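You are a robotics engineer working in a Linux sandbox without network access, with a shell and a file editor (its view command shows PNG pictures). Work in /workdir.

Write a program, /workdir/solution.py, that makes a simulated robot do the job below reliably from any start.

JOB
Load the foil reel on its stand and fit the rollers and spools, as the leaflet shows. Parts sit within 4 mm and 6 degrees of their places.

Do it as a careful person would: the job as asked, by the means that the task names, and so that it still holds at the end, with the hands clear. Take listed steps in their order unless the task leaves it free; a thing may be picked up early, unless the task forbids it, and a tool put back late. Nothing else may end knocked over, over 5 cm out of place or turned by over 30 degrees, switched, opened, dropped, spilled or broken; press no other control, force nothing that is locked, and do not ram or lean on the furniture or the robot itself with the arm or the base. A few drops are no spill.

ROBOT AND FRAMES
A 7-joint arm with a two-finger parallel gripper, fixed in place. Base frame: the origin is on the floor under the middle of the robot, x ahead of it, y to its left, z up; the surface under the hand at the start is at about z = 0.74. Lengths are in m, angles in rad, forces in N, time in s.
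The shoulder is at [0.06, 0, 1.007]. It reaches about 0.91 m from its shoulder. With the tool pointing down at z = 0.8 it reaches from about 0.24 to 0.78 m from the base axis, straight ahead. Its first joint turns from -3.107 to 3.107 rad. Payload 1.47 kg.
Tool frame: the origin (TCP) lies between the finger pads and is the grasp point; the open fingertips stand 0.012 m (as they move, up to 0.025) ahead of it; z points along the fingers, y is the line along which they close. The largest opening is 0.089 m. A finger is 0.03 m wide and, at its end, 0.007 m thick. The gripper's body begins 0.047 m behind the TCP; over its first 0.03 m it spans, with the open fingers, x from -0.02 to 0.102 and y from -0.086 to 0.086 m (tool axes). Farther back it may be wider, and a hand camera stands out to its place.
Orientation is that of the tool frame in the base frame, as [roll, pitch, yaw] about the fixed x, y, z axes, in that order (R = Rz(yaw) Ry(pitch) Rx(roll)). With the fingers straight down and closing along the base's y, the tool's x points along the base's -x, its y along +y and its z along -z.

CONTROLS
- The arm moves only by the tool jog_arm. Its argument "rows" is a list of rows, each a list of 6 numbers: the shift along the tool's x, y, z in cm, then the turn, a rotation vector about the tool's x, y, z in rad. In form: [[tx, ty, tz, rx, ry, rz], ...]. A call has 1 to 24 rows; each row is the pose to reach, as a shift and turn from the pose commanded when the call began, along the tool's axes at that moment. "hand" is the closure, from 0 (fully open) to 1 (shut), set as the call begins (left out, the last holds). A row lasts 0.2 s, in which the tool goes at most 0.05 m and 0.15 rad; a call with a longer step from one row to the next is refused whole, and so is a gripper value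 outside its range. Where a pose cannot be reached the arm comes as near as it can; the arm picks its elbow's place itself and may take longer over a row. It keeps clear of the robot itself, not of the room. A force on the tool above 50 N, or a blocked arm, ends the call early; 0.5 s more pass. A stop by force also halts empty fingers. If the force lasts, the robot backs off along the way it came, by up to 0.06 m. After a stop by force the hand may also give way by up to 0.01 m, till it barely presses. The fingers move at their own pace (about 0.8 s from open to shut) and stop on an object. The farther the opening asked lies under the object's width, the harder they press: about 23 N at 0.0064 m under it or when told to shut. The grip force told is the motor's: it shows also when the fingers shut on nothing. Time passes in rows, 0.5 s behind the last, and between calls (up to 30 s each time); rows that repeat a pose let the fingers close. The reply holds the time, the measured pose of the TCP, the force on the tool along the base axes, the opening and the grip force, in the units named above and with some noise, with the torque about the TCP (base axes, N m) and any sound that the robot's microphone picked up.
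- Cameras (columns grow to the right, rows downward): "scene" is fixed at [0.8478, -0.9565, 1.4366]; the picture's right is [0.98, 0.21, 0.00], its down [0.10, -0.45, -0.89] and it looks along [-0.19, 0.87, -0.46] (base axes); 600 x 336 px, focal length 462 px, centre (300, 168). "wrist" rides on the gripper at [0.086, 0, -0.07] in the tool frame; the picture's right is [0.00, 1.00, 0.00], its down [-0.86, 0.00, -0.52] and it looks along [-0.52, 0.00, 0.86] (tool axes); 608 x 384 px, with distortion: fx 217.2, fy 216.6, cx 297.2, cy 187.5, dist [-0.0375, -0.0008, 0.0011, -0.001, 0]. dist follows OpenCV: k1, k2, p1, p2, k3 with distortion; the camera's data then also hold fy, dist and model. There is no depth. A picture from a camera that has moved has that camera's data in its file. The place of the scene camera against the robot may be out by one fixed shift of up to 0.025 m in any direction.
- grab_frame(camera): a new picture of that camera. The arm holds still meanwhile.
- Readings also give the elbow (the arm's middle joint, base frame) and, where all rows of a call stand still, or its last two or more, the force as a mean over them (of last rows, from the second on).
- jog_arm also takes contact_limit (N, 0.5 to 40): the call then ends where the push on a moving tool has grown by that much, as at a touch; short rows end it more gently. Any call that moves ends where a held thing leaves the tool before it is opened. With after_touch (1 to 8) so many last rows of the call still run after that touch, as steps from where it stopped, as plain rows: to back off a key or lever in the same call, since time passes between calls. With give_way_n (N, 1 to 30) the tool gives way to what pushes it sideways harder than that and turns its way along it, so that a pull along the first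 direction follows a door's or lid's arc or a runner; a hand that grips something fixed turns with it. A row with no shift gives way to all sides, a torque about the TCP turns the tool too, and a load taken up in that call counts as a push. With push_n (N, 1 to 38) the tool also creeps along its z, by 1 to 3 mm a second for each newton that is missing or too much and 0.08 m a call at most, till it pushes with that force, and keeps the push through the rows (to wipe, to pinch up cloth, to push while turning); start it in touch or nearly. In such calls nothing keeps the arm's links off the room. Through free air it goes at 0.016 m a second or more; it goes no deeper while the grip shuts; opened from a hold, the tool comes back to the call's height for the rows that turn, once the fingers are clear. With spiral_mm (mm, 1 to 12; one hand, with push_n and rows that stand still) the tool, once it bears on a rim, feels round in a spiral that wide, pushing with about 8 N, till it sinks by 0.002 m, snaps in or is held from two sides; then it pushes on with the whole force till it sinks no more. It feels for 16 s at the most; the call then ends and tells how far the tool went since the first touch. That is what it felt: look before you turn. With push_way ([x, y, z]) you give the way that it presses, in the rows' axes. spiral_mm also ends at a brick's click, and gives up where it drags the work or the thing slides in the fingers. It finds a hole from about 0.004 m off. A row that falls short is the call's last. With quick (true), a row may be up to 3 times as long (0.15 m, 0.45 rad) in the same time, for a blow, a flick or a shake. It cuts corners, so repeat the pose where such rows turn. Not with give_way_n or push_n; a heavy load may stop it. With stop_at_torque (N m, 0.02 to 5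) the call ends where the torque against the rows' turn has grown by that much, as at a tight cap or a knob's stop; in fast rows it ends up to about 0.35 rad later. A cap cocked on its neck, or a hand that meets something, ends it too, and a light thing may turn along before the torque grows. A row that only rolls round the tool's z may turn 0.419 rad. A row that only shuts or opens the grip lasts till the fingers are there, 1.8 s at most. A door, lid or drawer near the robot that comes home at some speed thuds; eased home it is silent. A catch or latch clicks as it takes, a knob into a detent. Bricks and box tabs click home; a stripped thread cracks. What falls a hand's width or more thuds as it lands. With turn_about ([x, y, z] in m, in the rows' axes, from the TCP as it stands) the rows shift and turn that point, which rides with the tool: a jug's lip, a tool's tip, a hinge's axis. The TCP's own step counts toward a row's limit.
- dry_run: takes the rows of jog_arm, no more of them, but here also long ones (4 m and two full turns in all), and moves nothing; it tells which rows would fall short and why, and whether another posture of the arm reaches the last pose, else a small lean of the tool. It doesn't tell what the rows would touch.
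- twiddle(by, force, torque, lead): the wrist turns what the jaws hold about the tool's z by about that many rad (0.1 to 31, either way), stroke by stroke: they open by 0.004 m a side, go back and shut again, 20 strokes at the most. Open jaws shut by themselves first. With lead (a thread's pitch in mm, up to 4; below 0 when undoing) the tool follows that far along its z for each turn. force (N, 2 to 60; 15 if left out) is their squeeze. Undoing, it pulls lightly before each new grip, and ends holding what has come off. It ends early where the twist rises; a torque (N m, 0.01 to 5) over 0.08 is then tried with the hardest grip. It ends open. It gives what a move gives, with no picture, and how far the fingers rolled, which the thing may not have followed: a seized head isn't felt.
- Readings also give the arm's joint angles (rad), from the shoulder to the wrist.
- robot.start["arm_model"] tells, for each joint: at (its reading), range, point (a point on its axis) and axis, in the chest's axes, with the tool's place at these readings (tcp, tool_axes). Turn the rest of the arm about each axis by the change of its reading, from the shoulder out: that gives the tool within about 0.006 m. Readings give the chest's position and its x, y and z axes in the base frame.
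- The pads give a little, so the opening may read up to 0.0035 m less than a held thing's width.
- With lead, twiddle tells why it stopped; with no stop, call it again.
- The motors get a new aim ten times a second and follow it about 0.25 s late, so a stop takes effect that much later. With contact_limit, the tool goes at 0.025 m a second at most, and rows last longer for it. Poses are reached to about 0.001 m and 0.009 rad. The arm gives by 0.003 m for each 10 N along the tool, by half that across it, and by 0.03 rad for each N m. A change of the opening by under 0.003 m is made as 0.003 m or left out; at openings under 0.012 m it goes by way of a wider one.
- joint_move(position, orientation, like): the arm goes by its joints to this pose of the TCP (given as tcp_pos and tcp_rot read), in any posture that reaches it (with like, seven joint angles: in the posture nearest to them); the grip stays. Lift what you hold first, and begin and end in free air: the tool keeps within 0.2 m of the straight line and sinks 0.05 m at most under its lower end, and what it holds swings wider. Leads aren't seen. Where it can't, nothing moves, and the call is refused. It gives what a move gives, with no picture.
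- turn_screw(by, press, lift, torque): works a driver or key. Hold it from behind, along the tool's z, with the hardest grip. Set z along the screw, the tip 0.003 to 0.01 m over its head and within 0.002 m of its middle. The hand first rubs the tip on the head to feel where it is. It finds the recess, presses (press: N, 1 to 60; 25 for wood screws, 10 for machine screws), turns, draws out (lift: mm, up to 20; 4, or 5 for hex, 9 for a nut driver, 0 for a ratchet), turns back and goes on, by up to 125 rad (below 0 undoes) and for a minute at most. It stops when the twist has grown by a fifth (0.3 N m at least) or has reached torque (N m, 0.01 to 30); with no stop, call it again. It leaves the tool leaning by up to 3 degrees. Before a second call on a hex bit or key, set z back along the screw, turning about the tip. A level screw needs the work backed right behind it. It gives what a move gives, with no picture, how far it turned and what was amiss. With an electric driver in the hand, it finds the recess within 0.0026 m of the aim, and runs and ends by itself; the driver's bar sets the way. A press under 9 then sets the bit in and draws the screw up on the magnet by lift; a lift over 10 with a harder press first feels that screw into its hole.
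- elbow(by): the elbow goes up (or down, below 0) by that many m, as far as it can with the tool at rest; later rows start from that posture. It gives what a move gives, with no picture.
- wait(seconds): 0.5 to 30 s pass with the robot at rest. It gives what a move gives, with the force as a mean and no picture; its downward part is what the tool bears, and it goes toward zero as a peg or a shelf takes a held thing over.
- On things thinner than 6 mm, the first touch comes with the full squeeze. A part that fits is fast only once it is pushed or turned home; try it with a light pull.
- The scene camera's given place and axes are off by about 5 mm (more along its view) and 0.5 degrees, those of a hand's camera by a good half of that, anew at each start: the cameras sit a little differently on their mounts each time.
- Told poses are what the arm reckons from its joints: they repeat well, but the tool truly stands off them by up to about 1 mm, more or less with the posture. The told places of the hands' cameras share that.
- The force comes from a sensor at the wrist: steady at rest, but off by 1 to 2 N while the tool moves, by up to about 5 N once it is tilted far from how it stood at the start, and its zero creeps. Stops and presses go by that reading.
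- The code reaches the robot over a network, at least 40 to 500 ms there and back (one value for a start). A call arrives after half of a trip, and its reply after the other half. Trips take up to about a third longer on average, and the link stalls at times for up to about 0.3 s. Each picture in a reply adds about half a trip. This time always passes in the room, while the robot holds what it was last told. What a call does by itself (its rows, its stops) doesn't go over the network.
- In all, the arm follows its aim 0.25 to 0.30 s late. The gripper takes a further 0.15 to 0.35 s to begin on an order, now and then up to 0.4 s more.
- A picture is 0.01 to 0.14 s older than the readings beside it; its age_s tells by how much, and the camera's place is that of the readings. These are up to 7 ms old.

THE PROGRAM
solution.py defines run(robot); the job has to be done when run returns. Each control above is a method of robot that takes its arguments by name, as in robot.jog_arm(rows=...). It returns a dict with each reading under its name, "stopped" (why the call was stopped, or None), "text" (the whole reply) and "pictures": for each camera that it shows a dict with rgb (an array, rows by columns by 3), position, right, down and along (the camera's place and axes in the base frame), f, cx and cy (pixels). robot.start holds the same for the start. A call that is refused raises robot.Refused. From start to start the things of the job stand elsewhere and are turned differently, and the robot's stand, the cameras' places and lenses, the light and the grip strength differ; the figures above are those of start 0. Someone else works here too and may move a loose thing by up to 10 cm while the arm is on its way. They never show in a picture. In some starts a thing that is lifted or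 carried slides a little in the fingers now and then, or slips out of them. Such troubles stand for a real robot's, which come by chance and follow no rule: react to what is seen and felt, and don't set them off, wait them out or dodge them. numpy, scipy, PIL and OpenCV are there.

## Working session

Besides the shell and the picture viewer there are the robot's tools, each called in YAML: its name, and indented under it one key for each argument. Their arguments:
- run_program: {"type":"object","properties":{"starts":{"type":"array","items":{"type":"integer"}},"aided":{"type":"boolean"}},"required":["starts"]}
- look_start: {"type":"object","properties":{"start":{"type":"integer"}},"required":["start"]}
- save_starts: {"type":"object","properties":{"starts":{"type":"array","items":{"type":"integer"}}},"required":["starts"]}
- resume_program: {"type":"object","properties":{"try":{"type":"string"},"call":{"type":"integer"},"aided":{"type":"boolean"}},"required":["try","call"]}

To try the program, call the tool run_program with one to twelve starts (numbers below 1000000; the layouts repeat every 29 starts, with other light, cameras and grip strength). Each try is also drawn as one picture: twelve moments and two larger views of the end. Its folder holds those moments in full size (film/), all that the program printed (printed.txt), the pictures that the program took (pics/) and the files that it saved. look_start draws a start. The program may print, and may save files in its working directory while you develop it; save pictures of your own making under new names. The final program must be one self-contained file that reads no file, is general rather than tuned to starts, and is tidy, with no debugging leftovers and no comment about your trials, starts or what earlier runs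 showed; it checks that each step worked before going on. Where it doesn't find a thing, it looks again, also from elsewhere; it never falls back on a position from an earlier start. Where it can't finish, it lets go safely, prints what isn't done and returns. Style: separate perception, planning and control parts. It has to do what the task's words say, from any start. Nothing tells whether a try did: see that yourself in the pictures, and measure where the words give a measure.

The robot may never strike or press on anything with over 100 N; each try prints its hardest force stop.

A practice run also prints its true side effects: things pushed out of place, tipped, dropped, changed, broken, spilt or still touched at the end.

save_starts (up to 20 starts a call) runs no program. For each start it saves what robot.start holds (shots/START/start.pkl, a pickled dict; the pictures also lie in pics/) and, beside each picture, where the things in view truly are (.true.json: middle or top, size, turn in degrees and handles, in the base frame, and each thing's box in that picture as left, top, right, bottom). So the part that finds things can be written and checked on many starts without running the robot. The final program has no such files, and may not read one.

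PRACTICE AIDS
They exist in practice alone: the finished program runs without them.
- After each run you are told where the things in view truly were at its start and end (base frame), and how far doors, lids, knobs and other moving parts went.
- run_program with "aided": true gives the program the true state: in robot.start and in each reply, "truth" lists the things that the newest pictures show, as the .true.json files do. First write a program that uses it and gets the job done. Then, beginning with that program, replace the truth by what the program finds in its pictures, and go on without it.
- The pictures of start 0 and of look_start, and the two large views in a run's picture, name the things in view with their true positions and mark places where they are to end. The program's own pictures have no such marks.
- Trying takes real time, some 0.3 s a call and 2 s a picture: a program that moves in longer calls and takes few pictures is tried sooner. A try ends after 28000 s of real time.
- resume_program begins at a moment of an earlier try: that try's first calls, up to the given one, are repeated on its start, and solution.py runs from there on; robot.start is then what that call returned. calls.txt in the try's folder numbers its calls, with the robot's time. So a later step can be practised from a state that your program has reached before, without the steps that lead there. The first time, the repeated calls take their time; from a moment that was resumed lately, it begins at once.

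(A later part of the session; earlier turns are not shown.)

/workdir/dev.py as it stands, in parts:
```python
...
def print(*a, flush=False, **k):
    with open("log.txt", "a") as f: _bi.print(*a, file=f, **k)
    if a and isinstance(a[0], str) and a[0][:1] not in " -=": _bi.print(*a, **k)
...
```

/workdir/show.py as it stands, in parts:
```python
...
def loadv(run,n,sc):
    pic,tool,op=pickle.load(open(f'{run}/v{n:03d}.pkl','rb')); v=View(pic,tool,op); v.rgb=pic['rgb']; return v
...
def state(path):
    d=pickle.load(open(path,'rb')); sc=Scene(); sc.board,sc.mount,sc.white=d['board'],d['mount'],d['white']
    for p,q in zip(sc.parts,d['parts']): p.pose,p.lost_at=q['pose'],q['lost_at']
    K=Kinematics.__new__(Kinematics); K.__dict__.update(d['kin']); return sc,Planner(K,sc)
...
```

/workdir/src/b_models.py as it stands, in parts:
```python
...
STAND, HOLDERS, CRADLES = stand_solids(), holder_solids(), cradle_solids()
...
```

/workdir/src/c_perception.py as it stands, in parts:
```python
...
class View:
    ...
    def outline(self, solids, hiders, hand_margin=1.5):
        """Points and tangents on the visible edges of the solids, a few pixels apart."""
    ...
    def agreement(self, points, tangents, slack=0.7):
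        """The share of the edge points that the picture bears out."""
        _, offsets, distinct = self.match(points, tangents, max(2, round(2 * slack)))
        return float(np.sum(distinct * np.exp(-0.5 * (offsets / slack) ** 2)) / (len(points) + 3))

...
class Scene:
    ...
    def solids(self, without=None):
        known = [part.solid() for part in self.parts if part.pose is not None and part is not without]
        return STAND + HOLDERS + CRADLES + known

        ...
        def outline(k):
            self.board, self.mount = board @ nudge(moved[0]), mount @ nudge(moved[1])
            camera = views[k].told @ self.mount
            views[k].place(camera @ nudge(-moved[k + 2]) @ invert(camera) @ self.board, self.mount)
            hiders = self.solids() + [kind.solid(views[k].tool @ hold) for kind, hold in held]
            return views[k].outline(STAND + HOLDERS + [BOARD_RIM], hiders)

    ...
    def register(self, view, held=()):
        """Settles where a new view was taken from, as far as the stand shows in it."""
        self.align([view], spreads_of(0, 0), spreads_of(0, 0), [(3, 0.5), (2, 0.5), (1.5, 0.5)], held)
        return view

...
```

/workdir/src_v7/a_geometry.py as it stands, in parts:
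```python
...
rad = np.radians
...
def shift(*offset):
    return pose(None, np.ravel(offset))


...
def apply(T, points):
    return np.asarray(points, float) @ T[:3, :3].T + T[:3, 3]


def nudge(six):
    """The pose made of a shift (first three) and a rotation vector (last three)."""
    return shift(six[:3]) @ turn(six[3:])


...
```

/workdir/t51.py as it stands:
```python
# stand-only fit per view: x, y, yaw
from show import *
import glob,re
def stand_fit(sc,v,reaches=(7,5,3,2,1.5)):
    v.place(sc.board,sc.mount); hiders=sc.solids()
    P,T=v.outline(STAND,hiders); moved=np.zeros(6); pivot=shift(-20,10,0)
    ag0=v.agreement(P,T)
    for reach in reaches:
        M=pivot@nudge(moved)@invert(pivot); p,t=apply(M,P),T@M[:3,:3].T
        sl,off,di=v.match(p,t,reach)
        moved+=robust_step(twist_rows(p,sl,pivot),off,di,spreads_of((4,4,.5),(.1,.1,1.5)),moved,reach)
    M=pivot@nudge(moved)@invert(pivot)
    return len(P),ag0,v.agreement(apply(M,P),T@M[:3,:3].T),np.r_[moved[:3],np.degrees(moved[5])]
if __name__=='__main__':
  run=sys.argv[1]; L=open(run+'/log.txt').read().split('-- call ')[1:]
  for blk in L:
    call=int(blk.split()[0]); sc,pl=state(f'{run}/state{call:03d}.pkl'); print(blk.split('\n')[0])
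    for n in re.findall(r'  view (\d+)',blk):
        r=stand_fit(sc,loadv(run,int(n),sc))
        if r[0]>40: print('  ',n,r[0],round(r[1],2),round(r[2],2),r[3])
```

```bash
cd /workdir && sed -n 1,350p src/d_planning.py
```

```text
# =============================================================================
# Planning
# =============================================================================

class Kinematics:
    """The arm's joints, from the robot's own description; poses are in the base frame."""

    LOW = np.array([-2.9, -1.0, -0.1, 0.45, -2.9, -1.2, -2.93])
    HIGH = np.array([2.9, 1.9, 0.1, 3.06, 2.9, 2.85, 2.93])
    MOVING = [0, 1, 3, 4, 5, 6]  # the third joint stays at zero, which keeps the elbow up

    def __init__(self, start):
        model = start["arm_model"]
        chest = pose(np.array(start["chest axes"], float).T, 1000 * np.array(start["chest position"]))
        self.at = np.array(model["at"])
        self.points = apply(chest, 1000 * np.array(model["point"]))
        self.axes = unit(np.array(model["axis"]) @ chest[:3, :3].T)
        self.tool = tool_pose(start)
        self.shoulder = self.points[1]
        self.camera = invert(self.tool) @ View(start["pictures"]["wrist"]).told

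    def forward(self, joints):
        """Tool poses, and a point on and the direction of each joint's axis, for rows of joint angles."""
        T = np.tile(np.eye(4), (len(joints), 1, 1))
        points, axes = [], []
        for point, axis, angle in zip(self.points, self.axes, (joints - self.at).T):
            points.append(T[:, :3, :3] @ point + T[:, :3, 3])
            axes.append(T[:, :3, :3] @ axis)
            cross = np.cross(np.eye(3), axis)
            R = np.eye(3) + np.sin(angle)[:, None, None] * cross + (1 - np.cos(angle))[:, None, None] * (cross @ cross)
            T[:, :3, 3] += np.einsum("nij,nj->ni", T[:, :3, :3], point - R @ point)
            T[:, :3, :3] = T[:, :3, :3] @ R
        return T @ self.tool, np.stack(points, 1), np.stack(axes, 1)

    def track(self, goals, seeds, rounds=16):
        """The joint angles near the seeds that reach the goals, and what each posture costs."""
        joints = np.array(seeds, float)
        joints[:, 2] = 0
        reached = np.zeros(len(joints), bool)
        for _ in range(rounds):
            todo = np.flatnonzero(~reached)
            if not len(todo):
                break
            T, points, axes = self.forward(joints[todo])
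            twist = Rotation.from_matrix(goals[todo, :3, :3] @ T[:, :3, :3].transpose(0, 2, 1)).as_rotvec()
            error = np.hstack([(goals[todo, :3, 3] - T[:, :3, 3]) / 300, twist])
            J = np.concatenate([np.cross(axes, T[:, None, :3, 3] - points) / 300, axes], 2)[:, self.MOVING]
            step = (J @ np.linalg.solve(J.transpose(0, 2, 1) @ J + 2e-4 * np.eye(6), error[..., None]))[..., 0]
            step *= 0.6 / np.maximum(np.abs(step).max(1, keepdims=True), 0.6)
            joints[np.ix_(todo, self.MOVING)] += step
            joints[:, 3] = np.maximum(joints[:, 3], self.LOW[3] - 0.03)
            reached[todo] = np.abs(error).max(1) < 1e-3
        margins = np.minimum(joints - self.LOW, self.HIGH - joints)[:, self.MOVING]
        straightness = np.maximum(0.55 - np.abs(joints[:, 5]), 0)  # a straight wrist cannot turn every way
        cost = (6 * np.sum(np.maximum(0.35 - margins, 0) ** 2, 1) + 8 * straightness ** 2
                + 0.05 * joints[:, 4] ** 2 + 0.2 * (joints[:, 5] < 0))
        return joints, np.where(reached & (margins.min(1) > 0), cost, np.inf)

    def solve_with_wrist(self, goals, bend):
        wrist = goals[:, :3, 3] - 230 * goals[:, :3, 2] - self.shoulder
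        heading = np.arctan2(wrist[:, 1], wrist[:, 0])
        outward = np.column_stack([np.cos(heading), np.sin(heading), 0 * heading])
        pointing = goals[:, :3, 2]
        ahead, aside = np.sum(pointing * outward, 1), np.cross(outward, pointing)[:, 2]
        elbow = np.interp(np.linalg.norm(wrist, axis=1), [250, 450, 600, 700], [2.7, 2.0, 1.3, 0.8])
        dip = np.interp(elbow, [0.8, 2.7], [0.3, 1.2])
        seeds = np.column_stack([
            heading, dip + np.pi / 2 - elbow, 0 * heading, elbow,
            np.arctan2(bend * aside, bend * (-np.cos(dip) * pointing[:, 2] - np.sin(dip) * ahead)),
            bend * np.arccos(np.clip(np.cos(dip) * ahead - np.sin(dip) * pointing[:, 2], -0.9, 0.95)), 0 * heading])
        turned = self.forward(seeds)[0][:, :3, :3].transpose(0, 2, 1) @ goals[:, :3, :3]
        seeds[:, 6] = np.arctan2(turned[:, 1, 0] - turned[:, 0, 1], turned[:, 0, 0] + turned[:, 1, 1])
        joints, _ = self.track(goals, seeds)
        joints[:, [4, 6]] = (joints[:, [4, 6]] + np.pi) % (2 * np.pi) - np.pi
        return self.track(goals, joints, 1)

    def solve(self, goals):
        """An easy posture for each goal, and its cost (infinite where there is none)."""
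        goals = np.array(goals)
        joints, cost = self.solve_with_wrist(goals, 1)
        poor = np.flatnonzero((cost > 0.5) & (joints[:, 5] < 1.3) & (joints[:, 3] > self.LOW[3]))
        if len(poor):
            other, price = self.solve_with_wrist(goals[poor], -1)
            better = price < cost[poor]
            joints[poor[better]], cost[poor[better]] = other[better], price[better]
        return joints, cost

    def links(self, joints):
        """Centres and radii of balls that cover the wrist and the forearm."""
        T, points, axes = self.forward(joints)
        balls = [(T[:, :3, 3] - back * T[:, :3, 2], 50) for back in (175, 215, 255)]
        balls += [(points[:, 4] - back * axes[:, 4], 55) for back in (70, 150, 230, 310)]
        balls += [(points[:, 4], 72), (points[:, 3], 75)]
        return np.stack([centre for centre, _ in balls], 1), np.array([radius for _, radius in balls])


class Room:
    """How far the points of the work space are from the nearest of some solids, kept on a grid."""

    CORNER, STEP, SHAPE = np.array([-600.0, -270.0, -22.0]), 2.5, np.array([500, 264, 128])
    RANGE, GRAIN = 25.0, 0.2

    def __init__(self, solids, base=None):
        self.grid = np.full(self.SHAPE, self.RANGE / self.GRAIN, np.int8) if base is None else base.grid.copy()
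        self.bulky = [solid for solid in solids if solid.reach > 18] + ([] if base is None else base.bulky)
        self.slack = 0.0
        for solid in solids:
            low, high = (np.clip(np.ceil((corner - self.CORNER) / self.STEP), 0, self.SHAPE).astype(int)
                         for corner in (solid.corners.min(0) - self.RANGE, solid.corners.max(0) + self.RANGE))
            for x in range(low[0], high[0], 16):
                cells = np.s_[x:min(x + 16, high[0]), low[1]:high[1], low[2]:high[2]]
                distance = solid.distance(self.CORNER + self.STEP * np.moveaxis(np.mgrid[cells], 0, -1))
                self.grid[cells] = np.minimum(self.grid[cells], np.round(np.maximum(distance, -9) / self.GRAIN))

    def eased(self, slack):
        """The same room with every gap taken to be wider, for moves that may graze things."""
        room = copy.copy(self)
        room.slack = slack
        return room

    def gaps(self, cloud, poses):
        """The least distance of the cloud from the solids, at each of the poses."""
        poses = np.array(poses)
        turns = (poses[:, :3, :3] / self.STEP).astype(np.float32)
        cells = turns @ cloud.T.astype(np.float32) + ((poses[:, :3, 3] - self.CORNER) / self.STEP)[..., None].astype(np.float32)
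        cells = np.clip(cells, 0, (self.SHAPE - 1).astype(np.float32)[:, None])
        index = (cells + 0.5).astype(np.int32)
        distance = self.grid[index[:, 0], index[:, 1], index[:, 2]].astype(np.float32)
        least = distance.min(1, keepdims=True)
        close = (distance < least + 2 / self.GRAIN) & (np.abs(least * self.GRAIN - 4) < 6)
        distance[close] = ndimage.map_coordinates(self.grid, cells.transpose(1, 0, 2)[:, close], np.float32, order=1)
        return distance.min(1) * self.GRAIN + self.slack

    def ball_gap(self, centres, radii):
        return min((solid.distance(centres) - radii).min() for solid in self.bulky)


@functools.lru_cache(maxsize=None)
def fixed_room(margin):
    """The room that the fixed things leave, with a margin before the leaflet."""
    return Room([solid for solid in STAND + HOLDERS if solid.reach > 3] + CRADLES + keep_out(margin) + [BOARD, TABLE])


class Grasp:
    """A way to hold a part: its pose in the tool frame and the opening at which the pads touch it.

    top is the way in the tool frame that had best point up, for a part heavy enough to swing round between the pads.
    In a makeshift grasp the part may turn as the pads close, so it only serves to move the part to a better place.
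    """

    def __init__(self, hold, width, cost=0.0, top=(0, 0, 0), makeshift=False):
        self.hold, self.width, self.cost, self.top, self.makeshift = hold, width, cost, top, makeshift


def on_pad(points, tip, margin):
    """The share of the points (tool x and z) that lie on the pad by at least the margin."""
    return np.mean((np.abs(points[:, 0]) < PAD_HALF - margin) & (points[:, 2] < tip - margin)
                   & (points[:, 2] > tip - PAD_LENGTH + margin))


def round_grasps(kind):
    """Grasps across a round stretch, with the tool leaning along the part's axis by various angles."""
    grasps = []
    for (low, high, radius), lean in itertools.product(kind.sections, range(-180, 180, 15)):
        tip, turned = tip_ahead(2 * radius), turn(rad(lean) * Y)
        stretch = np.linspace(max(low, (low + high) / 2 - 18), min(high, (low + high) / 2 + 18), 13)
        for across, deep in itertools.product((-13, -11, -7, 0, 7, 11, 13), (2.5, 4, 6.5, 10, 15, 21)):
            hold = shift(across, 0, tip - deep) @ turned @ shift(0, 0, -(low + high) / 2)
            line = apply(hold, stretch[:, None] * Z)
            shares = [on_pad(line, tip, margin) for margin in (0, 2, 4, 6)]
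            if shares[0] < 0.65:
                continue
            ends = on_pad(line[[0, -1]], tip, 1) if kind is SPOOL else 1  # only its flanges touch the pads
            lever = abs(apply(hold, kind.balance * Z)[0])
            cost = 3 * (1 - np.mean(shares)) + 1.5 * (1 - ends) + 0.3 * abs(np.sin(2 * rad(lean)))
            cost += lever * (0.04 if kind is ROLLER else 0.01)
            grasps.append(Grasp(hold, 2 * radius, cost + 0.005 * abs(deep - 12)))
    return grasps


def wall_grasps(kind):
    """Grasps of the reel by its wall, with one corner of a pad in the core and the tool askew so as to pass the shaft.

    The pads are tilted till that corner bears on the core too, and so the reel cannot droop.
    """
    grasps = []
    for (skew, deep, cost), camera, inner in itertools.product(
            ((40, 19, 0.2), (45, 19, 0), (50, 18, 1)), (-1, 1), (-1, 1)):
        a = rad(skew)
        half_chord = deep / np.sin(2 * a)
        corner = deep * np.tan(a) - half_chord
        level = np.sqrt(kind.bore ** 2 - half_chord ** 2)
        tilt = np.arcsin((np.sqrt(kind.bore ** 2 - corner ** 2) - level) / deep)
        width = (kind.radius - level) * np.cos(tilt)
        pointing = np.array([np.sin(a) * camera, 0, -np.cos(a)])
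        tip = np.array([camera * (corner + PAD_HALF * np.cos(a)), width / 2, PAD_HALF * np.sin(a) - deep])
        hold = invert(shift(0, level, kind.half_length) @ turn(tilt * X)
                      @ frame(tip - tip_ahead(width) * pointing, pointing, -camera * inner * np.cross(Y, pointing)))
        grasps.append(Grasp(hold, width, cost, hold[:3, 1]))
    return grasps


@functools.lru_cache(maxsize=None)
def grasps_of(kind):
    """The usual grasps of a kind, in which no more of the hand than the pads comes near it, best first."""
    grasps = wall_grasps(kind) if kind is REEL else round_grasps(kind)
    gaps = [kind.solid(grasp.hold).distance(hand_cloud(grasp.width + 6)).min() for grasp in grasps]
    for grasp, gap in zip(grasps, gaps):
        grasp.cost += 0.4 * max(2.5 - gap, 0)
    return sorted((grasp for grasp, gap in zip(grasps, gaps) if gap > 1.4), key=lambda grasp: grasp.cost)


def pinch(points):
    """How the pads meet a thing, from its points as seen from the fingertips: (middle, width, cost); None if they would lose it.

    The thing should not taper off towards the pads' edges, and the pads should touch it across from each other.
    """
    inset = np.minimum(PAD_HALF - np.abs(points[:, 0]), PAD_LENGTH / 2 - np.abs(points[:, 2] + PAD_LENGTH / 2))
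    if inset.max() < 3:
        return None
    between_pads = points[inset > 0]
    low, high = between_pads[:, 1].min(), between_pads[:, 1].max()
    tapers = [(high - low - np.ptp(points[inset > margin, 1])) / (2 * margin) if inset.max() > margin else 1
              for margin in (1.5, 3, 4.5, 6)]
    touches = [between_pads[np.abs(between_pads[:, 1] - side) < 0.15][:, ::2] for side in (low, high)]
    skew = np.linalg.norm(touches[0][:, None] - touches[1], axis=-1).min() / max(high - low, 1)
    if np.mean(tapers[:2]) > 0.8 or skew > 0.5 or not 4 < high - low < MAX_OPENING - 12:
        return None
    return (low + high) / 2, high - low, 1 + 4 * np.mean(np.minimum(tapers, 1)) + 4 * skew + 0.02 * (high - low)


class Move:
    """A tool pose with its posture; where a part is taken or left, also the opening to come with and the part's path."""

    def __init__(self, tool, joints, cost=0.0):
        self.tool, self.joints, self.cost = tool, joints, cost
        self.gape = self.carry = None


class Load:
    """What travels with the tool: points on it, how low it may swing, and the grasp if a part is held."""

    def __init__(self, cloud, floor, grasp=None):
        self.cloud, self.floor, self.grasp = cloud, floor, grasp
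        self.top = np.array(grasp.top if grasp else (0, 0, 0), float)

    def peril(self, tools):
        """What it costs to carry the part at these tool poses: more high up, and near the table's edge or the leaflet."""
        if self.grasp is None:
            return np.zeros(tools.shape[:-2])
        _, y, z = np.moveaxis((tools @ self.grasp.hold)[..., :3, 3], -1, 0)
        return z + np.maximum(-10 - y, 0) + 0.7 * np.maximum(y - 110, 0)


class HoleHunt:
    """Where a hole may be, across the way into it, given the spots at which the part has met its rim."""

    def __init__(self, centre, way, sight):
        axes = frame([0, 0, 0], way, sight)[:3, :2]  # a view places a thing worst along its line of sight
        steps = np.array(list(itertools.product(np.arange(-4, 4.1, 0.25), np.arange(-2.5, 2.6, 0.25))))
        self.spots = centre + steps @ axes.T
        self.odds = (1 + np.sum((steps / [1.3, 0.7]) ** 2, 1) / 3) ** -2.5

    def after_miss(self, spot):
        """The likeliest spot, now that this one has failed."""
        self.odds *= 1 - 0.92 * np.exp(-(np.linalg.norm(self.spots - spot, axis=1) / 0.85) ** 4)
        return self.spots[self.odds.argmax()]


class Planner:
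    """Chooses grasps, postures and paths, in the board frame, from what the scene holds."""

    STAND_OFF, LIFT, FREE = 42.0, 25.0, 18.0
    BENT = 0.25  # the wrist's angle from which the tool's pose tells its joints apart
    EASY = 5.0  # the cost up to which a plan has room for the usual errors
    UP = [shift(LIFT * Z)]
    TAKING, LEAVING = (16, 11, 7, 4), (9, 6, 4)  # by how much the jaws may be wider than the part

    def __init__(self, kinematics, scene):
        self.kinematics, self.scene = kinematics, scene
        self.cramped = False  # whether a part lies so that the hand has to come close to the leaflet
        self.last_room = None, None
        self.shunned = []  # tool poses at which a part could not be taken or left

    def shun(self, move):
        self.shunned.append(move.tool)

    def room(self, without=None):
        """The room between the fixed things and all the parts whose places are known, but one."""
        parts = [part for part in self.scene.parts if part.pose is not None and part is not without]
        state = self.cramped, [(part.kind, part.pose.tobytes()) for part in parts]
        if state != self.last_room[0]:
            self.last_room = state, Room([part.solid() for part in parts], fixed_room(0 if self.cramped else 38))
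        return self.last_room[1]

    def in_base(self, poses):
        return self.scene.board @ np.array(poses)

    def arm_gap(self, room, joints):
        centres, radii = self.kinematics.links(np.array(joints))
        from_column = np.linalg.norm((centres[:, :3] - self.kinematics.shoulder)[..., :2], axis=-1).min() - 150
        return min(room.ball_gap(apply(invert(self.scene.board), centres), radii), from_column)

    def follow(self, poses, joints):
        """The postures along the poses, starting from joints; None where the arm cannot follow."""
        path, cost = self.kinematics.track(self.in_base(poses), np.tile(joints, (len(poses), 1)))
        return path if np.isfinite(cost).all() and np.abs(np.diff(path, axis=0)).max() < 0.3 else None

    def near(self, move, corner):
        """The move that lies off another by corner."""
        tool = corner @ move.tool
        return Move(tool, self.kinematics.track(self.in_base([tool]), [move.joints])[0][0])

    @staticmethod
    def path(tool, corners):
        """Tool poses along straight legs, through the corners given as moves away from tool."""
        poses = [tool]
        for corner in corners:
            start, end = poses[-1], corner @ tool
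            count = int(np.linalg.norm((end - start)[:3, 3]) / 8) + 1
            poses += [between(start, end, (k + 1) / count) for k in range(count)]
        return poses

    # ----- taking and leaving parts

    @staticmethod
    def both_ways(at, reversible):
        return [at, at @ turn(np.pi * X)] if reversible else [at]

    @staticmethod
    def spins(poses):
        """The poses turned all round their z axes, one of each with its x axis as far up as it goes."""
        return np.array([at @ turn(roll * Z) for at in poses for roll in
                         np.arctan2(at[2, 1], at[2, 0]) * (abs(at[2, 2]) < 0.95) + rad(np.arange(0, 360, 10))])

    @staticmethod
    def squeeze_cost(gap):
        return np.where(gap > 0.8, 0.05 * np.maximum(6 - gap, 0) ** 2, np.inf)

    def options(self, grasps, spins, room):
        """For each grasp, the tool poses on the spins that are free and in reach, cheapest first."""
        if not grasps:
            return []
        tools = spins[None] @ np.array([invert(grasp.hold) for grasp in grasps])[:, None]
        up = tools[..., 2, :]
        tops = np.array([[grasp.top] for grasp in grasps])
        heel = np.sum(tops * (tops - up[..., :3]), -1)
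        cost = 0.5 * (1 + up[..., 2]) + 0.3 * np.abs(up[..., 1]) + np.maximum(-up[..., 0], 0) + 6 * heel
```

```bash
cd /workdir && sed -n 350,700p src/d_planning.py
```

```text
        cost = 0.5 * (1 + up[..., 2]) + 0.3 * np.abs(up[..., 1]) + np.maximum(-up[..., 0], 0) + 6 * heel
        cost[(up[..., 2] > 0.2) | (up[..., 3] - 47 * up[..., 2] - 40 * np.abs(up[..., 1]) < TABLE_Z)] = np.inf
        failures = sum(np.abs((tools - tool) * [1, 1, 1, 0.02]).max((-2, -1)) < 0.3 for tool in self.shunned)
        cost += np.where(failures < 3, 1.5 * failures, np.inf)
        tight = np.zeros(cost.shape)
        for k, grasp in enumerate(grasps):
            hopeful = np.isfinite(cost[k])
            if hopeful.any():
                tight[k, hopeful] = self.squeeze_cost(room.gaps(hand_cloud(grasp.width + 4)[::3], tools[k, hopeful]))
        hopeful = np.isfinite(cost + tight)
        joints = np.zeros(cost.shape + (7,))
        if hopeful.any():
            joints[hopeful], strain = self.kinematics.solve(self.in_base(tools[hopeful]))
            cost[hopeful] += strain
            cost += 3 * np.any(tops, -1) * (joints[..., 5] < 0)  # to flip the wrist would turn the part over
        return [[(cost[g, k] + tight[g, k], Move(tools[g, k], joints[g, k], cost[g, k]))
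                 for k in np.argsort(cost[g] + tight[g]) if np.isfinite(cost[g, k] + tight[g, k])]
                for g in range(len(grasps))]

    def vet(self, move, grasp, kind, room, carry, spares):
        """What it costs in tight spots to come with open jaws to a part's pose and to carry it along carry."""
        back, carried = self.path(move.tool, [shift(-self.STAND_OFF * move.tool[:3, 2])]), self.path(move.tool, carry)
        least = room.gaps(hand_cloud(grasp.width), carried).min()
        solid = kind.solid(grasp.hold)
        best = np.inf
        for spare in spares if least > 0.8 else ():
            gape = min(grasp.width + spare, MAX_OPENING)
            own = min(solid.distance(hand_cloud(gape) - way * Z).min() for way in (0, 8, 16, 28)) + room.slack
            cost = (self.squeeze_cost(min(least, room.gaps(hand_cloud(gape), back).min()))
                    + self.squeeze_cost(own + 6 - min(spares[0] / 2, 5)))
            if own > 1 and cost < best:
                best, move.gape, move.carry = float(cost), gape, carry
        if np.isfinite(best):
            paths = [self.follow(poses, move.joints) for poses in (back, carried)]
            if any(path is None for path in paths) or self.arm_gap(room, np.vstack(paths)) < 8 - 2 * room.slack:
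                return np.inf
            if not any(self.exits(Move(back[-1], paths[0][-1]), Load(hand_cloud(move.gape), TABLE_Z), room.eased(0))):
                return np.inf
        return best

    def cheapest(self, options, ceiling, *terms):
        best = None
        for hope, move in options:
            if hope >= ceiling - 0.05:
                break
            move.cost += self.vet(move, *terms)
            if move.cost < ceiling:
                best, ceiling = move, move.cost
        return best

    @staticmethod
    def after(take, options):
        """The options with the cost of the swing from the take added."""
        swings = [0.06 * np.abs(move.joints - take.joints).max() + 0.4 * (move.joints[5] * take.joints[5] < 0) for _, move in options]
        return sorted(((hope + swing, Move(move.tool, move.joints, move.cost + swing))
                       for (hope, move), swing in zip(options, swings)), key=lambda option: option[0])

    def transfer(self, part, grasps, source, lift, goals, carry, room):
        """The best of the grasps to take the part from source to one of the goals: (grasp, take, leave).

        lift and carry lead from the source and from the goal into free air.
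        """
        sources, goals = self.spins(self.both_ways(source, part.kind is REEL)), self.spins(goals)
        best, ceiling, patience = None, np.inf, 4
        for first in range(0, len(grasps), 30):
            batch = grasps[first:first + 30]
            patience -= best is not None
            if batch[0].cost > ceiling - 0.2 or patience == 0:
                break
            pairs = [(g, t) for g, t in zip(batch, self.options(batch, sources, room)) if t]
            leaves = self.options([g for g, _ in pairs], goals, room)
            hopes = [(g.cost + t[0][0] + s[0][0], g, t, s) for (g, t), s in zip(pairs, leaves) if s]
            for hope, grasp, takes, leaves in sorted(hopes, key=lambda entry: entry[0]):
                if hope > ceiling - 0.1:
                    break
                left = ceiling - grasp.cost
                take = self.cheapest(takes, left - leaves[0][0], grasp, part.kind, room, lift, self.TAKING)
                leave = take and self.cheapest(self.after(take, leaves), left - take.cost, grasp, part.kind, room, carry, self.LEAVING)
                if leave:
                    best, ceiling = (grasp, take, leave), grasp.cost + take.cost + leave.cost
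        return best

    def lift(self, part, room):
        """The short straight move that best frees the part from what it lies on or under."""
        if part.engaged:
            return [shift((part.errors(part.pose)[0] - part.run) * part.way)]
        ways = [Z] + [unit(way) for way in itertools.product((-1, 0, 1), (-1, 0, 1), (1, 0.15)) if any(way[:2])]
        cloud = apply(part.pose, part.kind.cloud)
        gaps = np.array([room.gaps(cloud, [shift(length * way) for length in np.linspace(0, self.LIFT, 6)]) for way in ways])
        merit = 3 * np.minimum(gaps - gaps[:, :1], 0).min(1) + np.minimum(gaps[:, -1], 5) + 5 * np.array(ways)[:, 2]
        return [shift(self.LIFT * ways[merit.argmax()])]

    def plan(self, part, source=None):
        """How to take the part from where it is straight to its seat; None if no grasp does both."""
        room = self.room(part)
        if source is not None:
            lift = self.UP
        else:
            source, lift = part.pose, [part.home_from(part.pose)] if part.engaged else self.lift(part, room)
        return self.transfer(part, grasps_of(part.kind), source, lift,
                             self.both_ways(part.goal, part.kind.reversible), part.lead_in, room)

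    def leaving(self, part, grasp, goals, carry, like=None):
        """How to leave a part, held as it is, at one of the goals, preferably with the tool much as in like."""
        room = self.room(part).eased(2.6 if part.kind is REEL else 1.4)
        if like is not None:
            at = like.tool @ grasp.hold
            goal = max(goals, key=lambda goal: goal[:3, 2] @ at[:3, 2])
            lean, moves = max(angle_between(goal[:3, 2], at[:3, 2]), 1e-6), []
            for askew in (0, 1, 2) if part.kind is REEL else (0,):  # its core has some degrees of play on the cone
                axis = goal[:3, 2] + min(rad(askew) / lean, 1) * (at - goal)[:3, 2]
                move = self.near(like, frame(goal[:3, 3], axis, at[:3, 0]) @ invert(at))
                move.gape, move.carry = like.gape, carry
                if is_close(move.tool, like.tool, 2, 3):
                    return move
                moves.append((0.3 * askew + self.vet(move, grasp, part.kind, room, carry, self.LEAVING), move))
            cost, move = min(moves, key=lambda entry: entry[0])
            if np.isfinite(cost):
                return move
        options = self.options([grasp], self.spins(goals), room)[0]
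        return self.cheapest(options, np.inf, grasp, part.kind, room, carry, self.LEAVING)

    def free_spots(self, part, near):
        """A few spots on the board that have room for the part and are easy to reach, best first."""
        foot = apply(invert(self.scene.board), self.kinematics.shoulder)
        spots = np.array([(x, y, 0.0) for x in range(-380, 381, 20) for y in range(-120, 121, 20)])
        others = [s for s in self.scene.solids(part) if s.reach > 3]
        clear = np.min([solid.distance(spots + 5 * Z) for solid in others], 0) - part.kind.body.reach
        merit = np.minimum(clear, 55) - 0.15 * np.abs(np.linalg.norm((spots - foot)[:, :2], axis=1) - 560)
        merit -= 0.02 * np.linalg.norm(spots - near, axis=1)
        chosen = []
        for k in np.argsort(-merit):
            if clear[k] > -15 and len(chosen) < 3 and all(np.linalg.norm(spots[k] - spot) > 70 for spot in chosen):
                chosen.append(spots[k])
        return chosen

    def over_free_spot(self, part, tool, joints):
        """A move that takes the tool, turned as it is, to well above a free spot."""
        spots = self.free_spots(part, tool[:3, 3]) or [tool[:3, 3]]
        return self.near(Move(tool, joints), shift(spots[0] + (2 * part.kind.body.reach + 40) * Z - tool[:3, 3]))

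    def resting_places(self, part, near):
        """Lists of poses in which the part could be set down: its cradle if that is free, then lists at one free spot each."""
        def is_free(place, solids):
            return all(np.min(solid.distance(apply(place, kind.cloud))) > 6 for solid in solids)

        kind, others = part.kind, self.scene.solids(part)
        lists = [[shift(spot + height * Z) @ turn(yaw * Z) @ turn(rad(tilt) * Y)
                  for yaw in (rad(np.arange(0, 360, 45)) if tilt % 180 else [0])]
                 for (tilt, height), spot in itertools.product(kind.rests[:3 if kind is CONE else 2], self.free_spots(part, near))]
        lists = [[place for place in places if is_free(place, others)] for places in lists]
        if kind in (CONE, REEL, ROLLER) and is_free(part.cradle, [solid for solid in others if solid not in CRADLES]):
            lists.insert(0, [part.cradle])
        return [places for places in lists if places]

    def deepest_pinch(self, part, points, tips, room):
        """The pinch that has the fingertips as far under the given pose as there is room for; None if there is none."""
        for drop in range(int(min(10, tips[2, 3] - TABLE_Z)), -3, -1):
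            lowered = shift(-drop * Z) @ tips
            met = pinch(apply(invert(lowered), points))
            if met:
                middle, width, cost = met
                tool = lowered @ shift(0, middle, -tip_ahead(width))
                if room.gaps(hand_cloud(width + 6), [tool])[0] > 1.1:
                    return Grasp(invert(tool) @ self.spins([part.pose])[0], width, cost, makeshift=True)
        return None

    def pinches(self, part):
        """Makeshift grasps for a part that lies out of the way of the usual ones.

        The pads' corners are tried on it from all sides, then round the best of those poses.
        """
        room, chance, count = self.room(part), np.random.default_rng(len(self.shunned)), 8000
        points = apply(part.pose, part.kind.body.surface(max(0.8, part.kind.radius / 12)))
        angles = np.column_stack([chance.normal(180, 25, count), chance.uniform(110, 195, count), chance.uniform(0, 360, count)])
        trials = [pose(R, spot + PAD_HALF * R[:, 0]) for R, spot in
                  zip(Rotation.from_euler("zyz", angles, degrees=True).as_matrix(), chance.choice(points, count))]
        found = []
        for most in (1000, 300, 300, 300):
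            strains = self.kinematics.solve(self.in_base(trials) @ shift(0, 0, -tip_ahead(2 * part.kind.radius)))[1]
            for k in np.flatnonzero(np.isfinite(strains))[:most]:
                grasp = self.deepest_pinch(part, points, trials[k], room)
                if grasp:
                    found.append((grasp.cost + strains[k], grasp, trials[k]))
            if not found:
                break
            found.sort(key=lambda entry: entry[0])
            trials = [tips @ nudge(chance.normal(0, spreads_of(1, 5))) for _ in range(60) for _, _, tips in found[:12]]
        return [grasp for _, grasp, _ in found[:200]]

    def relocation(self, part, grasps):
        """How to take the part by one of the grasps and set it down where an easy straight plan exists; None if there is no way."""
        kind, room = part.kind, self.room(part)
        lift = self.lift(part, room)
        options = zip(grasps, self.options(grasps, self.spins(self.both_ways(part.pose, kind is REEL)), room))
        options = sorted(((grasp, takes) for grasp, takes in options if takes), key=lambda pair: pair[0].cost + pair[1][0][0])
        usable = (grasp for grasp, takes in options if self.cheapest(takes[:6], np.inf, grasp, kind, room, lift, self.TAKING))
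        grasps = sorted(itertools.islice(usable, 90), key=lambda grasp: grasp.cost)
        plans = []
        for places in self.resting_places(part, part.pose[:3, 3]) if grasps else ():
            places = [place for place in places if np.abs(place - part.pose)[:3, 3].max() > 15 or place[:3, 2] @ part.pose[:3, 2] < 0.9]
            for _ in range(4):
                goals = [goal for place in places for goal in self.both_ways(place, kind.reversible)]
                plan = goals and self.transfer(part, grasps, part.pose, lift, goals, self.UP, room)
                if not plan:
                    break
                at = plan[2].tool @ plan[0].hold
                onward = self.plan(part, at)
                if onward:
                    plans.append((sum(step.cost for step in plan + onward), plan))
                    if sum(step.cost for step in onward) < self.EASY:
                        return min(plans, key=lambda entry: entry[0])[1]
                places = [place for place in places if place[:3, 2] @ at[:3, 2] < 0.99
                          and (place[:3, 2] @ at[:3, 2] > -0.99 or not kind.reversible)]
        return min(plans, key=lambda entry: entry[0])[1] if plans else None

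    # ----- looking and travelling

    def sights(self, part):
        """Sights (target, azimuth, dip, distance) of the whole part, slantwise to its axis, the most open ones first."""
        target, distance = part.pose[:3, 3], 130 + 1.5 * part.kind.body.reach
        outward = unit(target - apply(invert(self.scene.board), self.kinematics.shoulder))
        points, hiders = apply(part.pose, part.kind.cloud[::3]), self.scene.solids(part) + [BOARD]

        def merit(way):
            hidden = np.any([solid.hides(target - distance * heading(*way), points) for solid in hiders], 0)
            return 0.15 * heading(*way) @ outward - 0.002 * way[1] - hidden.mean()

        axis = np.degrees(np.arctan2(part.pose[1, 2], part.pose[0, 2]))
        ways = [max((azimuth, 55), (azimuth, 75), key=merit) for azimuth in axis + np.arange(45, 360, 90)]
        return [(target, azimuth, dip, distance) for azimuth, dip in sorted(ways, key=merit, reverse=True)]

    def lookout(self, target, azimuth, dip, distance, joints, cloud):
        """A pose from which the hand's camera sees the target from about that far, looking about that way."""
        aim, room = frame(target, heading(azimuth, dip)), self.room()
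        views = [(aim @ turn(rad(off) * np.array([np.cos(side), np.sin(side), 0])) @ turn(roll * Z)
                  @ shift(0, 0, -distance * far) @ turn(-rad(10) * X), 0.04 * off + 2 * (far - 1))
                 for off in (0, 15, 30) for side in rad(np.arange(0, 360 if off else 1, 60))
                 for roll in rad(np.arange(0, 360, 20)) for far in (1, 1.2, 1.5)]
        tools = np.array([camera for camera, _ in views]) @ invert(self.kinematics.camera)
        postures, cost = self.kinematics.solve(self.in_base(tools))
        cost += [price for _, price in views] + 0.7 * (1 + tools[:, 2, 2]) + 0.1 * np.abs(postures - joints).max(1)
        for k in np.argsort(cost)[:np.isfinite(cost).sum()]:
            if room.gaps(cloud[::3], tools[[k]])[0] > self.FREE + 2 and self.arm_gap(room, postures[[k]]) > 25:
                return Move(tools[k], postures[k])
        return None

    def floors(self, held):
        """How low the hand may swing: clear of loose parts wherever they may be, else of the missing ones, else at all."""
        loose = [part for part in self.scene.parts if part is not held and not part.seated]
        missing = [part for part in loose if part.pose is None]
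        return sorted({max([2 * part.kind.radius + 15 for part in parts], default=TABLE_Z)
                       for parts in ([] if held else loose, missing, [])}, reverse=True)

    def is_straight_run(self, tool, joints, goal, cloud):
        """Whether the tool may go straight from where it is to a goal close by."""
        if is_close(tool, goal.tool, 6, 5):
            return True
        if not is_close(tool, goal.tool, 150, 25):
            return False
        poses = self.path(tool, [goal.tool @ invert(tool)])
        gaps = self.room().gaps(cloud, poses)
        return gaps.min() > min(gaps[0] - 0.5, gaps[-1] - 0.5, 3) and self.follow(poses, joints) is not None

    def exits(self, move, load, room):
        """Yields the ways straight out into free air from a move, as (cost, the move at their end)."""
        gap = room.gaps(load.cloud, [move.tool])[0]
        headroom = apply(move.tool, load.cloud)[:, 2].min() - load.floor
        if gap > self.FREE and headroom > 0:
            yield 0, move
        others = [unit(way) for way in itertools.product((-1, 0, 1), (-1, 0, 1), (0, 1)) if any(way[:2])]
        for rank, way in enumerate([Z, -move.tool[:3, 2]] + others):
            poses = [shift(length * way) @ move.tool for length in range(0, 211, 7)]
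            gaps = room.gaps(load.cloud[::2], poses)
            joints, cost = self.kinematics.track(self.in_base(poses), np.tile(move.joints, (len(poses), 1)))
            jumps = np.abs(np.diff(joints, axis=0, prepend=joints[:1])).max(1)
            sound = np.cumprod((gaps > min(gap - 0.5, 6)) & np.isfinite(cost) & (jumps < 0.25))
            for k in (2, 4, 7, 11, 16, 22, 30):
                if sound[k] and gaps[k] > self.FREE and headroom + 7 * k * way[2] > 0:
                    yield 7 * k + 15 * min(rank, 2), Move(poses[k], joints[k])

    @staticmethod
    def sweep(corners):
        """Closely spaced postures from each corner to the next."""
        return np.vstack([np.linspace(a, b, int(np.abs(b - a).max() / 0.025) + 2) for a, b in zip(corners, corners[1:])])

    def swing_is_free(self, corners, load, room):
        """Whether the arm may go by its joints through these postures."""
        joints = self.sweep(corners)
        tools = invert(self.scene.board) @ self.kinematics.forward(joints)[0]
        upright = tools[:, 2, :3] @ load.top
        return (tools[:, 2, 3].min() > TABLE_Z and tools[:, 2, 2].max() < 0.4 and upright.min() > upright[[0, -1]].min() - 0.25
                and (tools[:, 2, :3] @ load.cloud[::4].T + tools[:, 2, 3:]).min() > load.floor - 8
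                and all(room.gaps(load.cloud[::4], tools[k::5]).min() > self.FREE - 4 for k in range(min(5, len(tools))))
                and self.arm_gap(room, joints[::2]) > 10)

    def route(self, start, goal, load, room):
        """A way from start to goal: (end of the straight way out, postures to swing through, start of the way in)."""
        pairs = [(a + b + 0.5 * max(a, b), out, entry)
                 for (a, out), (b, entry) in itertools.product(self.exits(start, load, room), self.exits(goal, load, room))]
        if not pairs:
            return None
        pairs.sort(key=lambda pair: pair[0])
        chance, direct, bent = np.random.default_rng(0), min(len(pairs), 100), 3000
        pairs = pairs[:direct] + [pairs[int(len(pairs) * share ** 3)] for share in chance.random(bent)]
        outs, entries = (np.array([pair[k].joints for pair in pairs]) for k in (1, 2))
        spreads = np.r_[np.zeros(direct), np.maximum(0.7 * chance.random(bent) ** 1.5 - 0.03, 0)]
        bends = spreads[:, None] * (chance.normal(size=outs.shape) * [0.7, 1, 0, 1, 1, 1, 0.5] - [0, 0.3, 0, 0, 0, 0, 0])
        vias = outs + chance.uniform(0.25, 0.75, (len(outs), 1)) * (entries - outs) + bends
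        probes = np.hstack([a + share * (b - a) for a, b in ((outs, vias), (entries, vias)) for share in (0.2, 0.5, 0.8)] + [vias])
        tools = (invert(self.scene.board) @ self.kinematics.forward(probes.reshape(-1, 7))[0]).reshape(len(vias), -1, 4, 4)
        cost = [pair[0] for pair in pairs] + 30 * (spreads > 0) + 250 * np.linalg.norm(bends, axis=1)
        perils, at_ends = load.peril(tools), load.peril(np.array([start.tool, goal.tool]))
        cost += 4 * np.maximum(perils.max(1), at_ends.max()) + 2 * perils.mean(1)
        sound = np.all((vias > self.kinematics.LOW + 0.05) & (vias < self.kinematics.HIGH - 0.05), 1)
        order = [k for k in np.argsort(cost) if not spreads[k] or (sound[k] and abs(vias[k, 5]) > self.BENT)]
        for batch in np.array_split(order, 20):
            gaps = room.gaps(load.cloud[::12], np.vstack(tools[batch])).reshape(len(batch), -1).min(1)
            for k in batch[gaps > self.FREE - 4]:
                corners = [outs[k], vias[k], entries[k]] if spreads[k] else [outs[k], entries[k]]
                if self.swing_is_free(corners, load, room):
                    return pairs[k][1], corners, pairs[k][2]
        return None

    def legs(self, corners, most):
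        """A swing cut into runs of postures in which no joint turns by much more than most; none ends with a straight wrist."""
        runs = []
        for start, end in zip(corners, corners[1:]):
            postures = self.sweep([start, end])
            stops = np.union1d(np.flatnonzero(np.abs(postures[:, 5]) > self.BENT), [0, len(postures) - 1])
            count = int(np.max(np.abs(end - start) / most)) + 1
            cuts = [stops[np.abs(stops - k).argmin()] for k in np.linspace(0, len(postures) - 1, count + 1)]
            runs += [postures[a:b + 1] for a, b in zip(cuts, cuts[1:]) if b > a]
        return runs
```

```bash
cd /workdir && ls runs | tail -40; ls runs/034_start194 | head -30; cat resume.txt; du -sh runs; df -h . | tail -1; cat tscene.py | head -20
```

```text
027_start174
027_start176
027_start178
028_start180
028_start183
028_start184
028_start186
028_start187
028_start188
029_start189
029_start190
029_start191
029_start192
029_start193
029_start194
029_start195
029_start196
030_start197
030_start198
030_start199
030_start200
030_start201
030_start202
030_start203
030_start204
030_start205
030_start206
030_start207
030_start208
031_start207
032_start209
032_start210
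032_start211
032_start212
032_start213
032_start214
032_start215
032_start216
033_start196
034_start194
cal.pkl
calls.txt
film
film.png
log.txt
pics
printed.txt
solution.py
state1024.pkl
state1037.pkl
state1080.pkl
state197.pkl
state204.pkl
state211.pkl
state219.pkl
state266.pkl
state301.pkl
state334.pkl
state376.pkl
state411.pkl
state767.pkl
state953.pkl
state987.pkl
v032.pkl
v033.pkl
v034.pkl
v035.pkl
v036.pkl
v037.pkl
v038.pkl
/workdir/runs/029_start194/state197.pkl
7.5G	runs
/dev/vda        252G  8.9G   73G  11% /
import sys,pickle,json,time,os
def note(*a,**k): pass
for f in ('a_geometry','b_models','c_perception','d_planning'):
    if os.path.exists(f'src/{f}.py'): exec(compile(open(f'src/{f}.py').read(),f'src/{f}.py','exec'))
def things(i):
    th=[]
    for c in ('scene','wrist'):
        for t in json.load(open(f'shots/{i}/pics/000_{c}.true.json'))['things']:
            if not any(u['name']==t['name'] and u['centre']==t['centre'] for u in th): th.append(t)
    return th
def true_board(th):
    b=[t for t in th if 'cork' in t['name']][0]
    R=turn(rad(b['yaw']-90)*Z)
    return shift(1000*np.array(b['centre']))@R@shift(186.2,101.8,-30)
class TS: pass
def load(i):
    th=things(i); st=pickle.load(open(f'shots/{i}/start.pkl','rb'))
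    sc=TS(); sc.board=true_board(th); sc.parts=job_parts(); Bi=invert(sc.board)
    for p in sc.parts: p.pose=p.cradle
    sp=[p for p in sc.parts if p.kind is SPOOL]
```

```bash
cd /workdir && export OMP_NUM_THREADS=1 OPENBLAS_NUM_THREADS=1 && cp -r src src_v8 && cat > t52.py <<'EOF'
# registered stand agreement per view
from show import *
import glob,re
for run in sys.argv[1:]:
    L=open(run+'/log.txt').read().split('-- call ')[1:]; out=[]
    for blk in L:
        call=int(blk.split()[0]); sc,pl=state(f'{run}/state{call:03d}.pkl')
        for n in re.findall(r'  view (\d+)',blk):
            v=sc.register(loadv(run,int(n),sc)); P,T=v.outline(STAND,sc.solids())
            if len(P)>350: out.append(f"{n}:{int(100*v.agreement(P,T))}")
    print(run,' '.join(out),flush=True)
EOF
(python t52.py runs/034_start194 runs/032_start209 runs/032_start213 runs/030_start197 runs/030_start198 > o1.txt &
python t52.py runs/030_start199 runs/030_start200 runs/030_start201 runs/030_start202 runs/030_start203 runs/030_start204 > o2.txt; wait); cat o1.txt o2.txt
```

```text
runs/034_start194 32:75 33:71 34:74 35:72 36:72 37:72 38:73 39:72 43:65 44:66 48:69 49:61 50:59 59:35 60:40 61:56 64:42 65:37 66:44 67:45 68:63 70:63 72:67 73:65 74:67 75:68 78:28 79:39 82:22 83:57 85:62 86:72 87:72 88:66 92:43 93:41 97:61 98:59 99:64 100:50 101:71
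runs/032_start209 7:56 8:56 9:72 10:70 11:66 12:64 13:57 14:74 15:77 16:71 18:73 19:65 20:68 21:71 22:68 23:66 27:72 28:71 29:69 32:63 33:73 34:61 35:55 39:68 40:69 44:71 45:63 46:63 55:40 56:66 57:63 58:69 59:56 60:53 61:72 62:64 65:37 66:68 67:72 72:68 74:36 76:78 77:74 80:28 81:32 88:22 89:27 93:29 94:30 95:32 100:74 101:37 104:54 105:34 106:65 107:54 108:36
runs/032_start213 7:63 8:57 9:72 10:81 11:67 12:74 13:71 14:76 15:82 16:70 18:74 20:66 27:72 28:68 33:81 35:65 36:29 37:74 40:64 41:65 42:74 45:54 63:62 65:71 66:79 67:78 68:77 71:81 74:76 76:59 77:60 80:71 81:66 82:66 83:70 84:69 87:67 88:64 92:77 93:82 94:73 95:72 96:73 97:62 98:55 99:70 100:68 101:77
runs/030_start197 7:72 8:47 9:58 10:71 11:74 12:66 13:60 14:59 23:42 24:66 27:72 28:66 29:70 32:66 33:78 34:74 37:52 38:57 39:63 42:49 43:59 47:55 48:63 52:72 53:69 54:64 55:65 56:73
runs/030_start198 7:79 8:78 9:76 10:80 11:73 13:71 14:68 15:66 21:67 24:41 25:76 28:75 29:74 30:78 32:78 33:70 34:82 35:80 38:60 39:64 42:61 43:63 50:68 51:66 57:75 58:75 59:79
runs/030_start199 7:71 8:67 9:75 10:69 11:72 12:61 13:69 14:55 15:77 17:70 18:57 19:58 25:56 28:40 29:66 33:68 34:69 40:68 42:74 43:71 46:73 47:61 48:59 49:74 51:52 52:55 55:53 56:57 60:60 61:57 62:63 63:61 69:65 70:63 71:71
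runs/030_start200 7:52 8:53 9:55 10:74 13:63 14:61 19:64 20:54 21:70 22:59 23:39 24:71 25:64 27:67 32:59 36:44 37:69 40:72 41:70 42:73 47:65 50:57 51:59 54:52 55:64 59:65 60:65 64:66 65:72 67:76 69:61 70:64 71:67 72:66 73:71
runs/030_start201 7:56 8:54 9:58 10:76 12:71 13:66 14:62 20:61 23:43 24:71 27:65 28:72 32:76 33:74 36:57 37:60 40:50 41:62 45:66 46:65 48:68 50:69 51:65 52:67 53:69 54:75
runs/030_start202 7:58 8:53 9:59 10:76 12:72 13:62 14:61 18:63 20:72 22:68 29:55 33:68 36:71 37:72 38:74 42:71 45:76 46:74 49:56 50:61 53:75 54:71 55:54 56:75 58:52 59:65 63:65 64:65 65:73 66:64 71:65 72:71 73:70 74:74
runs/030_start203 7:77 8:75 9:76 10:79 11:71 12:79 13:75 14:68 15:67 21:62 25:72 28:74 29:73 30:75 32:73 34:80 35:82 39:71 42:56 43:64 46:57 47:69 51:66 52:71 56:59 57:70 58:75 59:73 60:78
runs/030_start204 7:61 8:52 9:58 10:76 12:71 14:63 23:36 24:69 27:71 28:69 29:74 30:74 34:71 37:61 38:66 41:55 42:66 46:64 47:65 51:68 52:72 53:67 54:70 55:77
```

```bash
cd /workdir && export OMP_NUM_THREADS=1 OPENBLAS_NUM_THREADS=1 && cat > t53.py <<'EOF'
from t51 import *
for run in sys.argv[1:]:
    L=open(run+'/log.txt').read().split('-- call ')[1:]; out=[]
    for blk in L:
        call=int(blk.split()[0]); sc,pl=state(f'{run}/state{call:03d}.pkl')
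        for n in re.findall(r'  view (\d+)',blk):
            N,a0,a1,m=stand_fit(sc,loadv(run,int(n),sc))
            M=shift(-20,10,0)@nudge(np.r_[m[:3],0,0,rad(m[3])])@shift(20,-10,0); c=np.array([[80,80,0],[-120,80,0],[-30,-95,0.]])
            d=np.linalg.norm((apply(M,c)-c)[:,:2],axis=1).max()
            if N>350: out.append(f"{n}:{d:.1f}"+('?' if a1<0.5 else ''))
    print(run,' '.join(out),flush=True)
EOF
(python t53.py runs/034_start194 runs/032_start209 runs/032_start213 runs/030_start197 runs/030_start198 > o1.txt &
python t53.py runs/030_start199 runs/030_start200 runs/030_start201 runs/030_start202 runs/030_start203 runs/030_start204 > o2.txt; wait); cat o1.txt o2.txt
```

```text
runs/034_start194 32:0.5 33:0.6 34:0.5 35:1.4 36:0.4 37:1.1 38:0.7 39:0.9 43:0.4 44:1.1 48:0.3 49:0.8 50:0.3 59:1.1? 60:1.0? 61:3.4 64:2.8 65:2.8 66:3.0 67:3.0 68:3.1 70:3.4 72:2.5 73:2.9 74:2.7 75:3.1 78:3.4 79:3.3 82:3.6? 83:3.8 85:3.0 86:2.6 87:2.7 88:3.2 92:3.7 93:3.5 97:2.2 98:2.7 99:2.4 100:4.1 101:3.0
runs/032_start209 7:0.8 8:0.9 9:0.5 10:0.3 11:0.2 12:0.6 13:0.4 14:0.6 15:0.4 16:0.8 18:0.4 19:0.6 20:0.1 21:0.2 22:0.8 23:0.4 27:0.9 28:0.8 29:0.7 32:1.2 33:0.9 34:0.8 35:0.4 39:0.7 40:0.3 44:0.5 45:0.5 46:0.4 55:1.0? 56:0.2 57:0.9 58:0.4 59:0.3 60:0.4 61:3.3 62:3.2 65:3.2 66:3.1 67:3.2 72:3.9 74:3.5 76:3.4 77:3.1 80:3.2 81:3.1 88:3.2 89:3.2 93:3.4 94:3.2 95:2.9 100:3.2 101:3.2 104:3.4 105:3.7 106:2.9 107:2.9 108:3.4
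runs/032_start213 7:0.4 8:0.8 9:0.4 10:0.3 11:0.4 12:0.4 13:0.3 14:0.7 15:0.6 16:0.2 18:0.4 20:0.5 27:1.6 28:1.6 33:2.0 35:1.7 36:2.0? 37:1.9 40:1.5 41:1.4 42:2.2 45:2.2 63:2.1 65:1.9 66:1.1 67:0.9 68:1.0 71:1.3 74:1.7 76:1.6 77:1.5 80:2.5 81:1.9 82:2.2 83:1.7 84:1.8 87:2.2 88:2.3 92:1.8 93:2.0 94:1.8 95:1.9 96:1.7 97:2.3 98:2.3 99:1.4 100:2.3 101:1.5
runs/030_start197 7:0.2 8:0.7? 9:0.6 10:0.5 11:0.7 12:0.5 13:0.5 14:0.4 23:1.3? 24:0.8 27:0.3 28:0.2 29:0.3 32:1.1 33:0.5 34:0.8 37:1.0 38:0.9 39:0.4 42:0.1? 43:0.4 47:0.3 48:0.7 52:0.9 53:1.1 54:0.2 55:0.5 56:0.6
runs/030_start198 7:0.5 8:0.5 9:0.6 10:0.5 11:0.7 13:0.7 14:1.0 15:0.7 21:0.8 24:0.7? 25:0.7 28:0.9 29:0.9 30:0.5 32:0.5 33:0.3 34:1.0 35:0.8 38:0.5 39:0.4 42:0.8 43:0.7 50:0.1 51:0.1 57:0.6 58:1.0 59:0.4
runs/030_start199 7:0.3 8:0.7 9:0.3 10:0.9 11:0.9 12:1.1 13:1.3 14:0.5 15:0.6 17:0.3 18:1.3 19:0.7 25:1.1 28:1.0? 29:0.4 33:0.6 34:0.9 40:0.5 42:1.0 43:1.4 46:0.4 47:0.4 48:0.5 49:0.9 51:0.2 52:0.2 55:0.9 56:0.9 60:0.4 61:0.2 62:0.1 63:0.4 69:0.6 70:0.9 71:0.8
runs/030_start200 7:1.1 8:1.3 9:1.1 10:0.6 13:1.1 14:0.6 19:1.2 20:1.4 21:1.0 22:1.4 23:0.9? 24:1.3 25:1.6 27:1.6 32:1.6 36:1.2? 37:0.7 40:0.9 41:0.7 42:0.8 47:1.0 50:0.6 51:0.5 54:0.3 55:0.2 59:0.6 60:0.6 64:0.9 65:0.9 67:1.2 69:0.8 70:0.9 71:0.4 72:0.8 73:0.6
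runs/030_start201 7:0.6 8:0.7 9:0.7 10:0.3 12:0.6 13:0.7 14:0.4 20:0.4 23:1.0? 24:1.3 27:1.2 28:1.0 32:0.8 33:0.9 36:0.5 37:0.6 40:0.6 41:0.7 45:0.3 46:0.5 48:1.4 50:0.6 51:0.7 52:0.9 53:1.2 54:0.6
runs/030_start202 7:0.6 8:0.6 9:0.3 10:0.4 12:0.3 13:0.7 14:0.5 18:0.8 20:0.8 22:1.3 29:1.1 33:0.8 36:0.7 37:0.8 38:0.6 42:0.9 45:0.8 46:0.4 49:0.5 50:0.3 53:0.4 54:0.3 55:0.6 56:0.6 58:0.2 59:0.3 63:0.3 64:0.6 65:0.4 66:0.9 71:0.5 72:0.4 73:0.8 74:0.6
runs/030_start203 7:0.3 8:0.3 9:0.6 10:0.5 11:0.4 12:0.9 13:0.3 14:0.3 15:0.5 21:0.7 24:0.6? 25:0.4 28:0.6 29:0.3 30:0.9 32:0.2 34:0.6 35:0.8 39:0.8 42:0.6 43:0.5 46:0.1 47:0.2 51:0.4 52:0.1 56:0.4 57:0.5 58:0.5 59:0.7 60:0.4
runs/030_start204 7:0.6 8:0.3 9:0.6 10:0.7 12:0.4 14:0.9 23:0.5? 24:0.4 27:0.6 28:0.5 29:0.1 30:0.5 34:0.3 37:0.5 38:0.5 41:0.3 42:0.3 46:0.4 47:0.3 51:0.6 52:0.5 53:0.3 54:0.9 55:0.4
```

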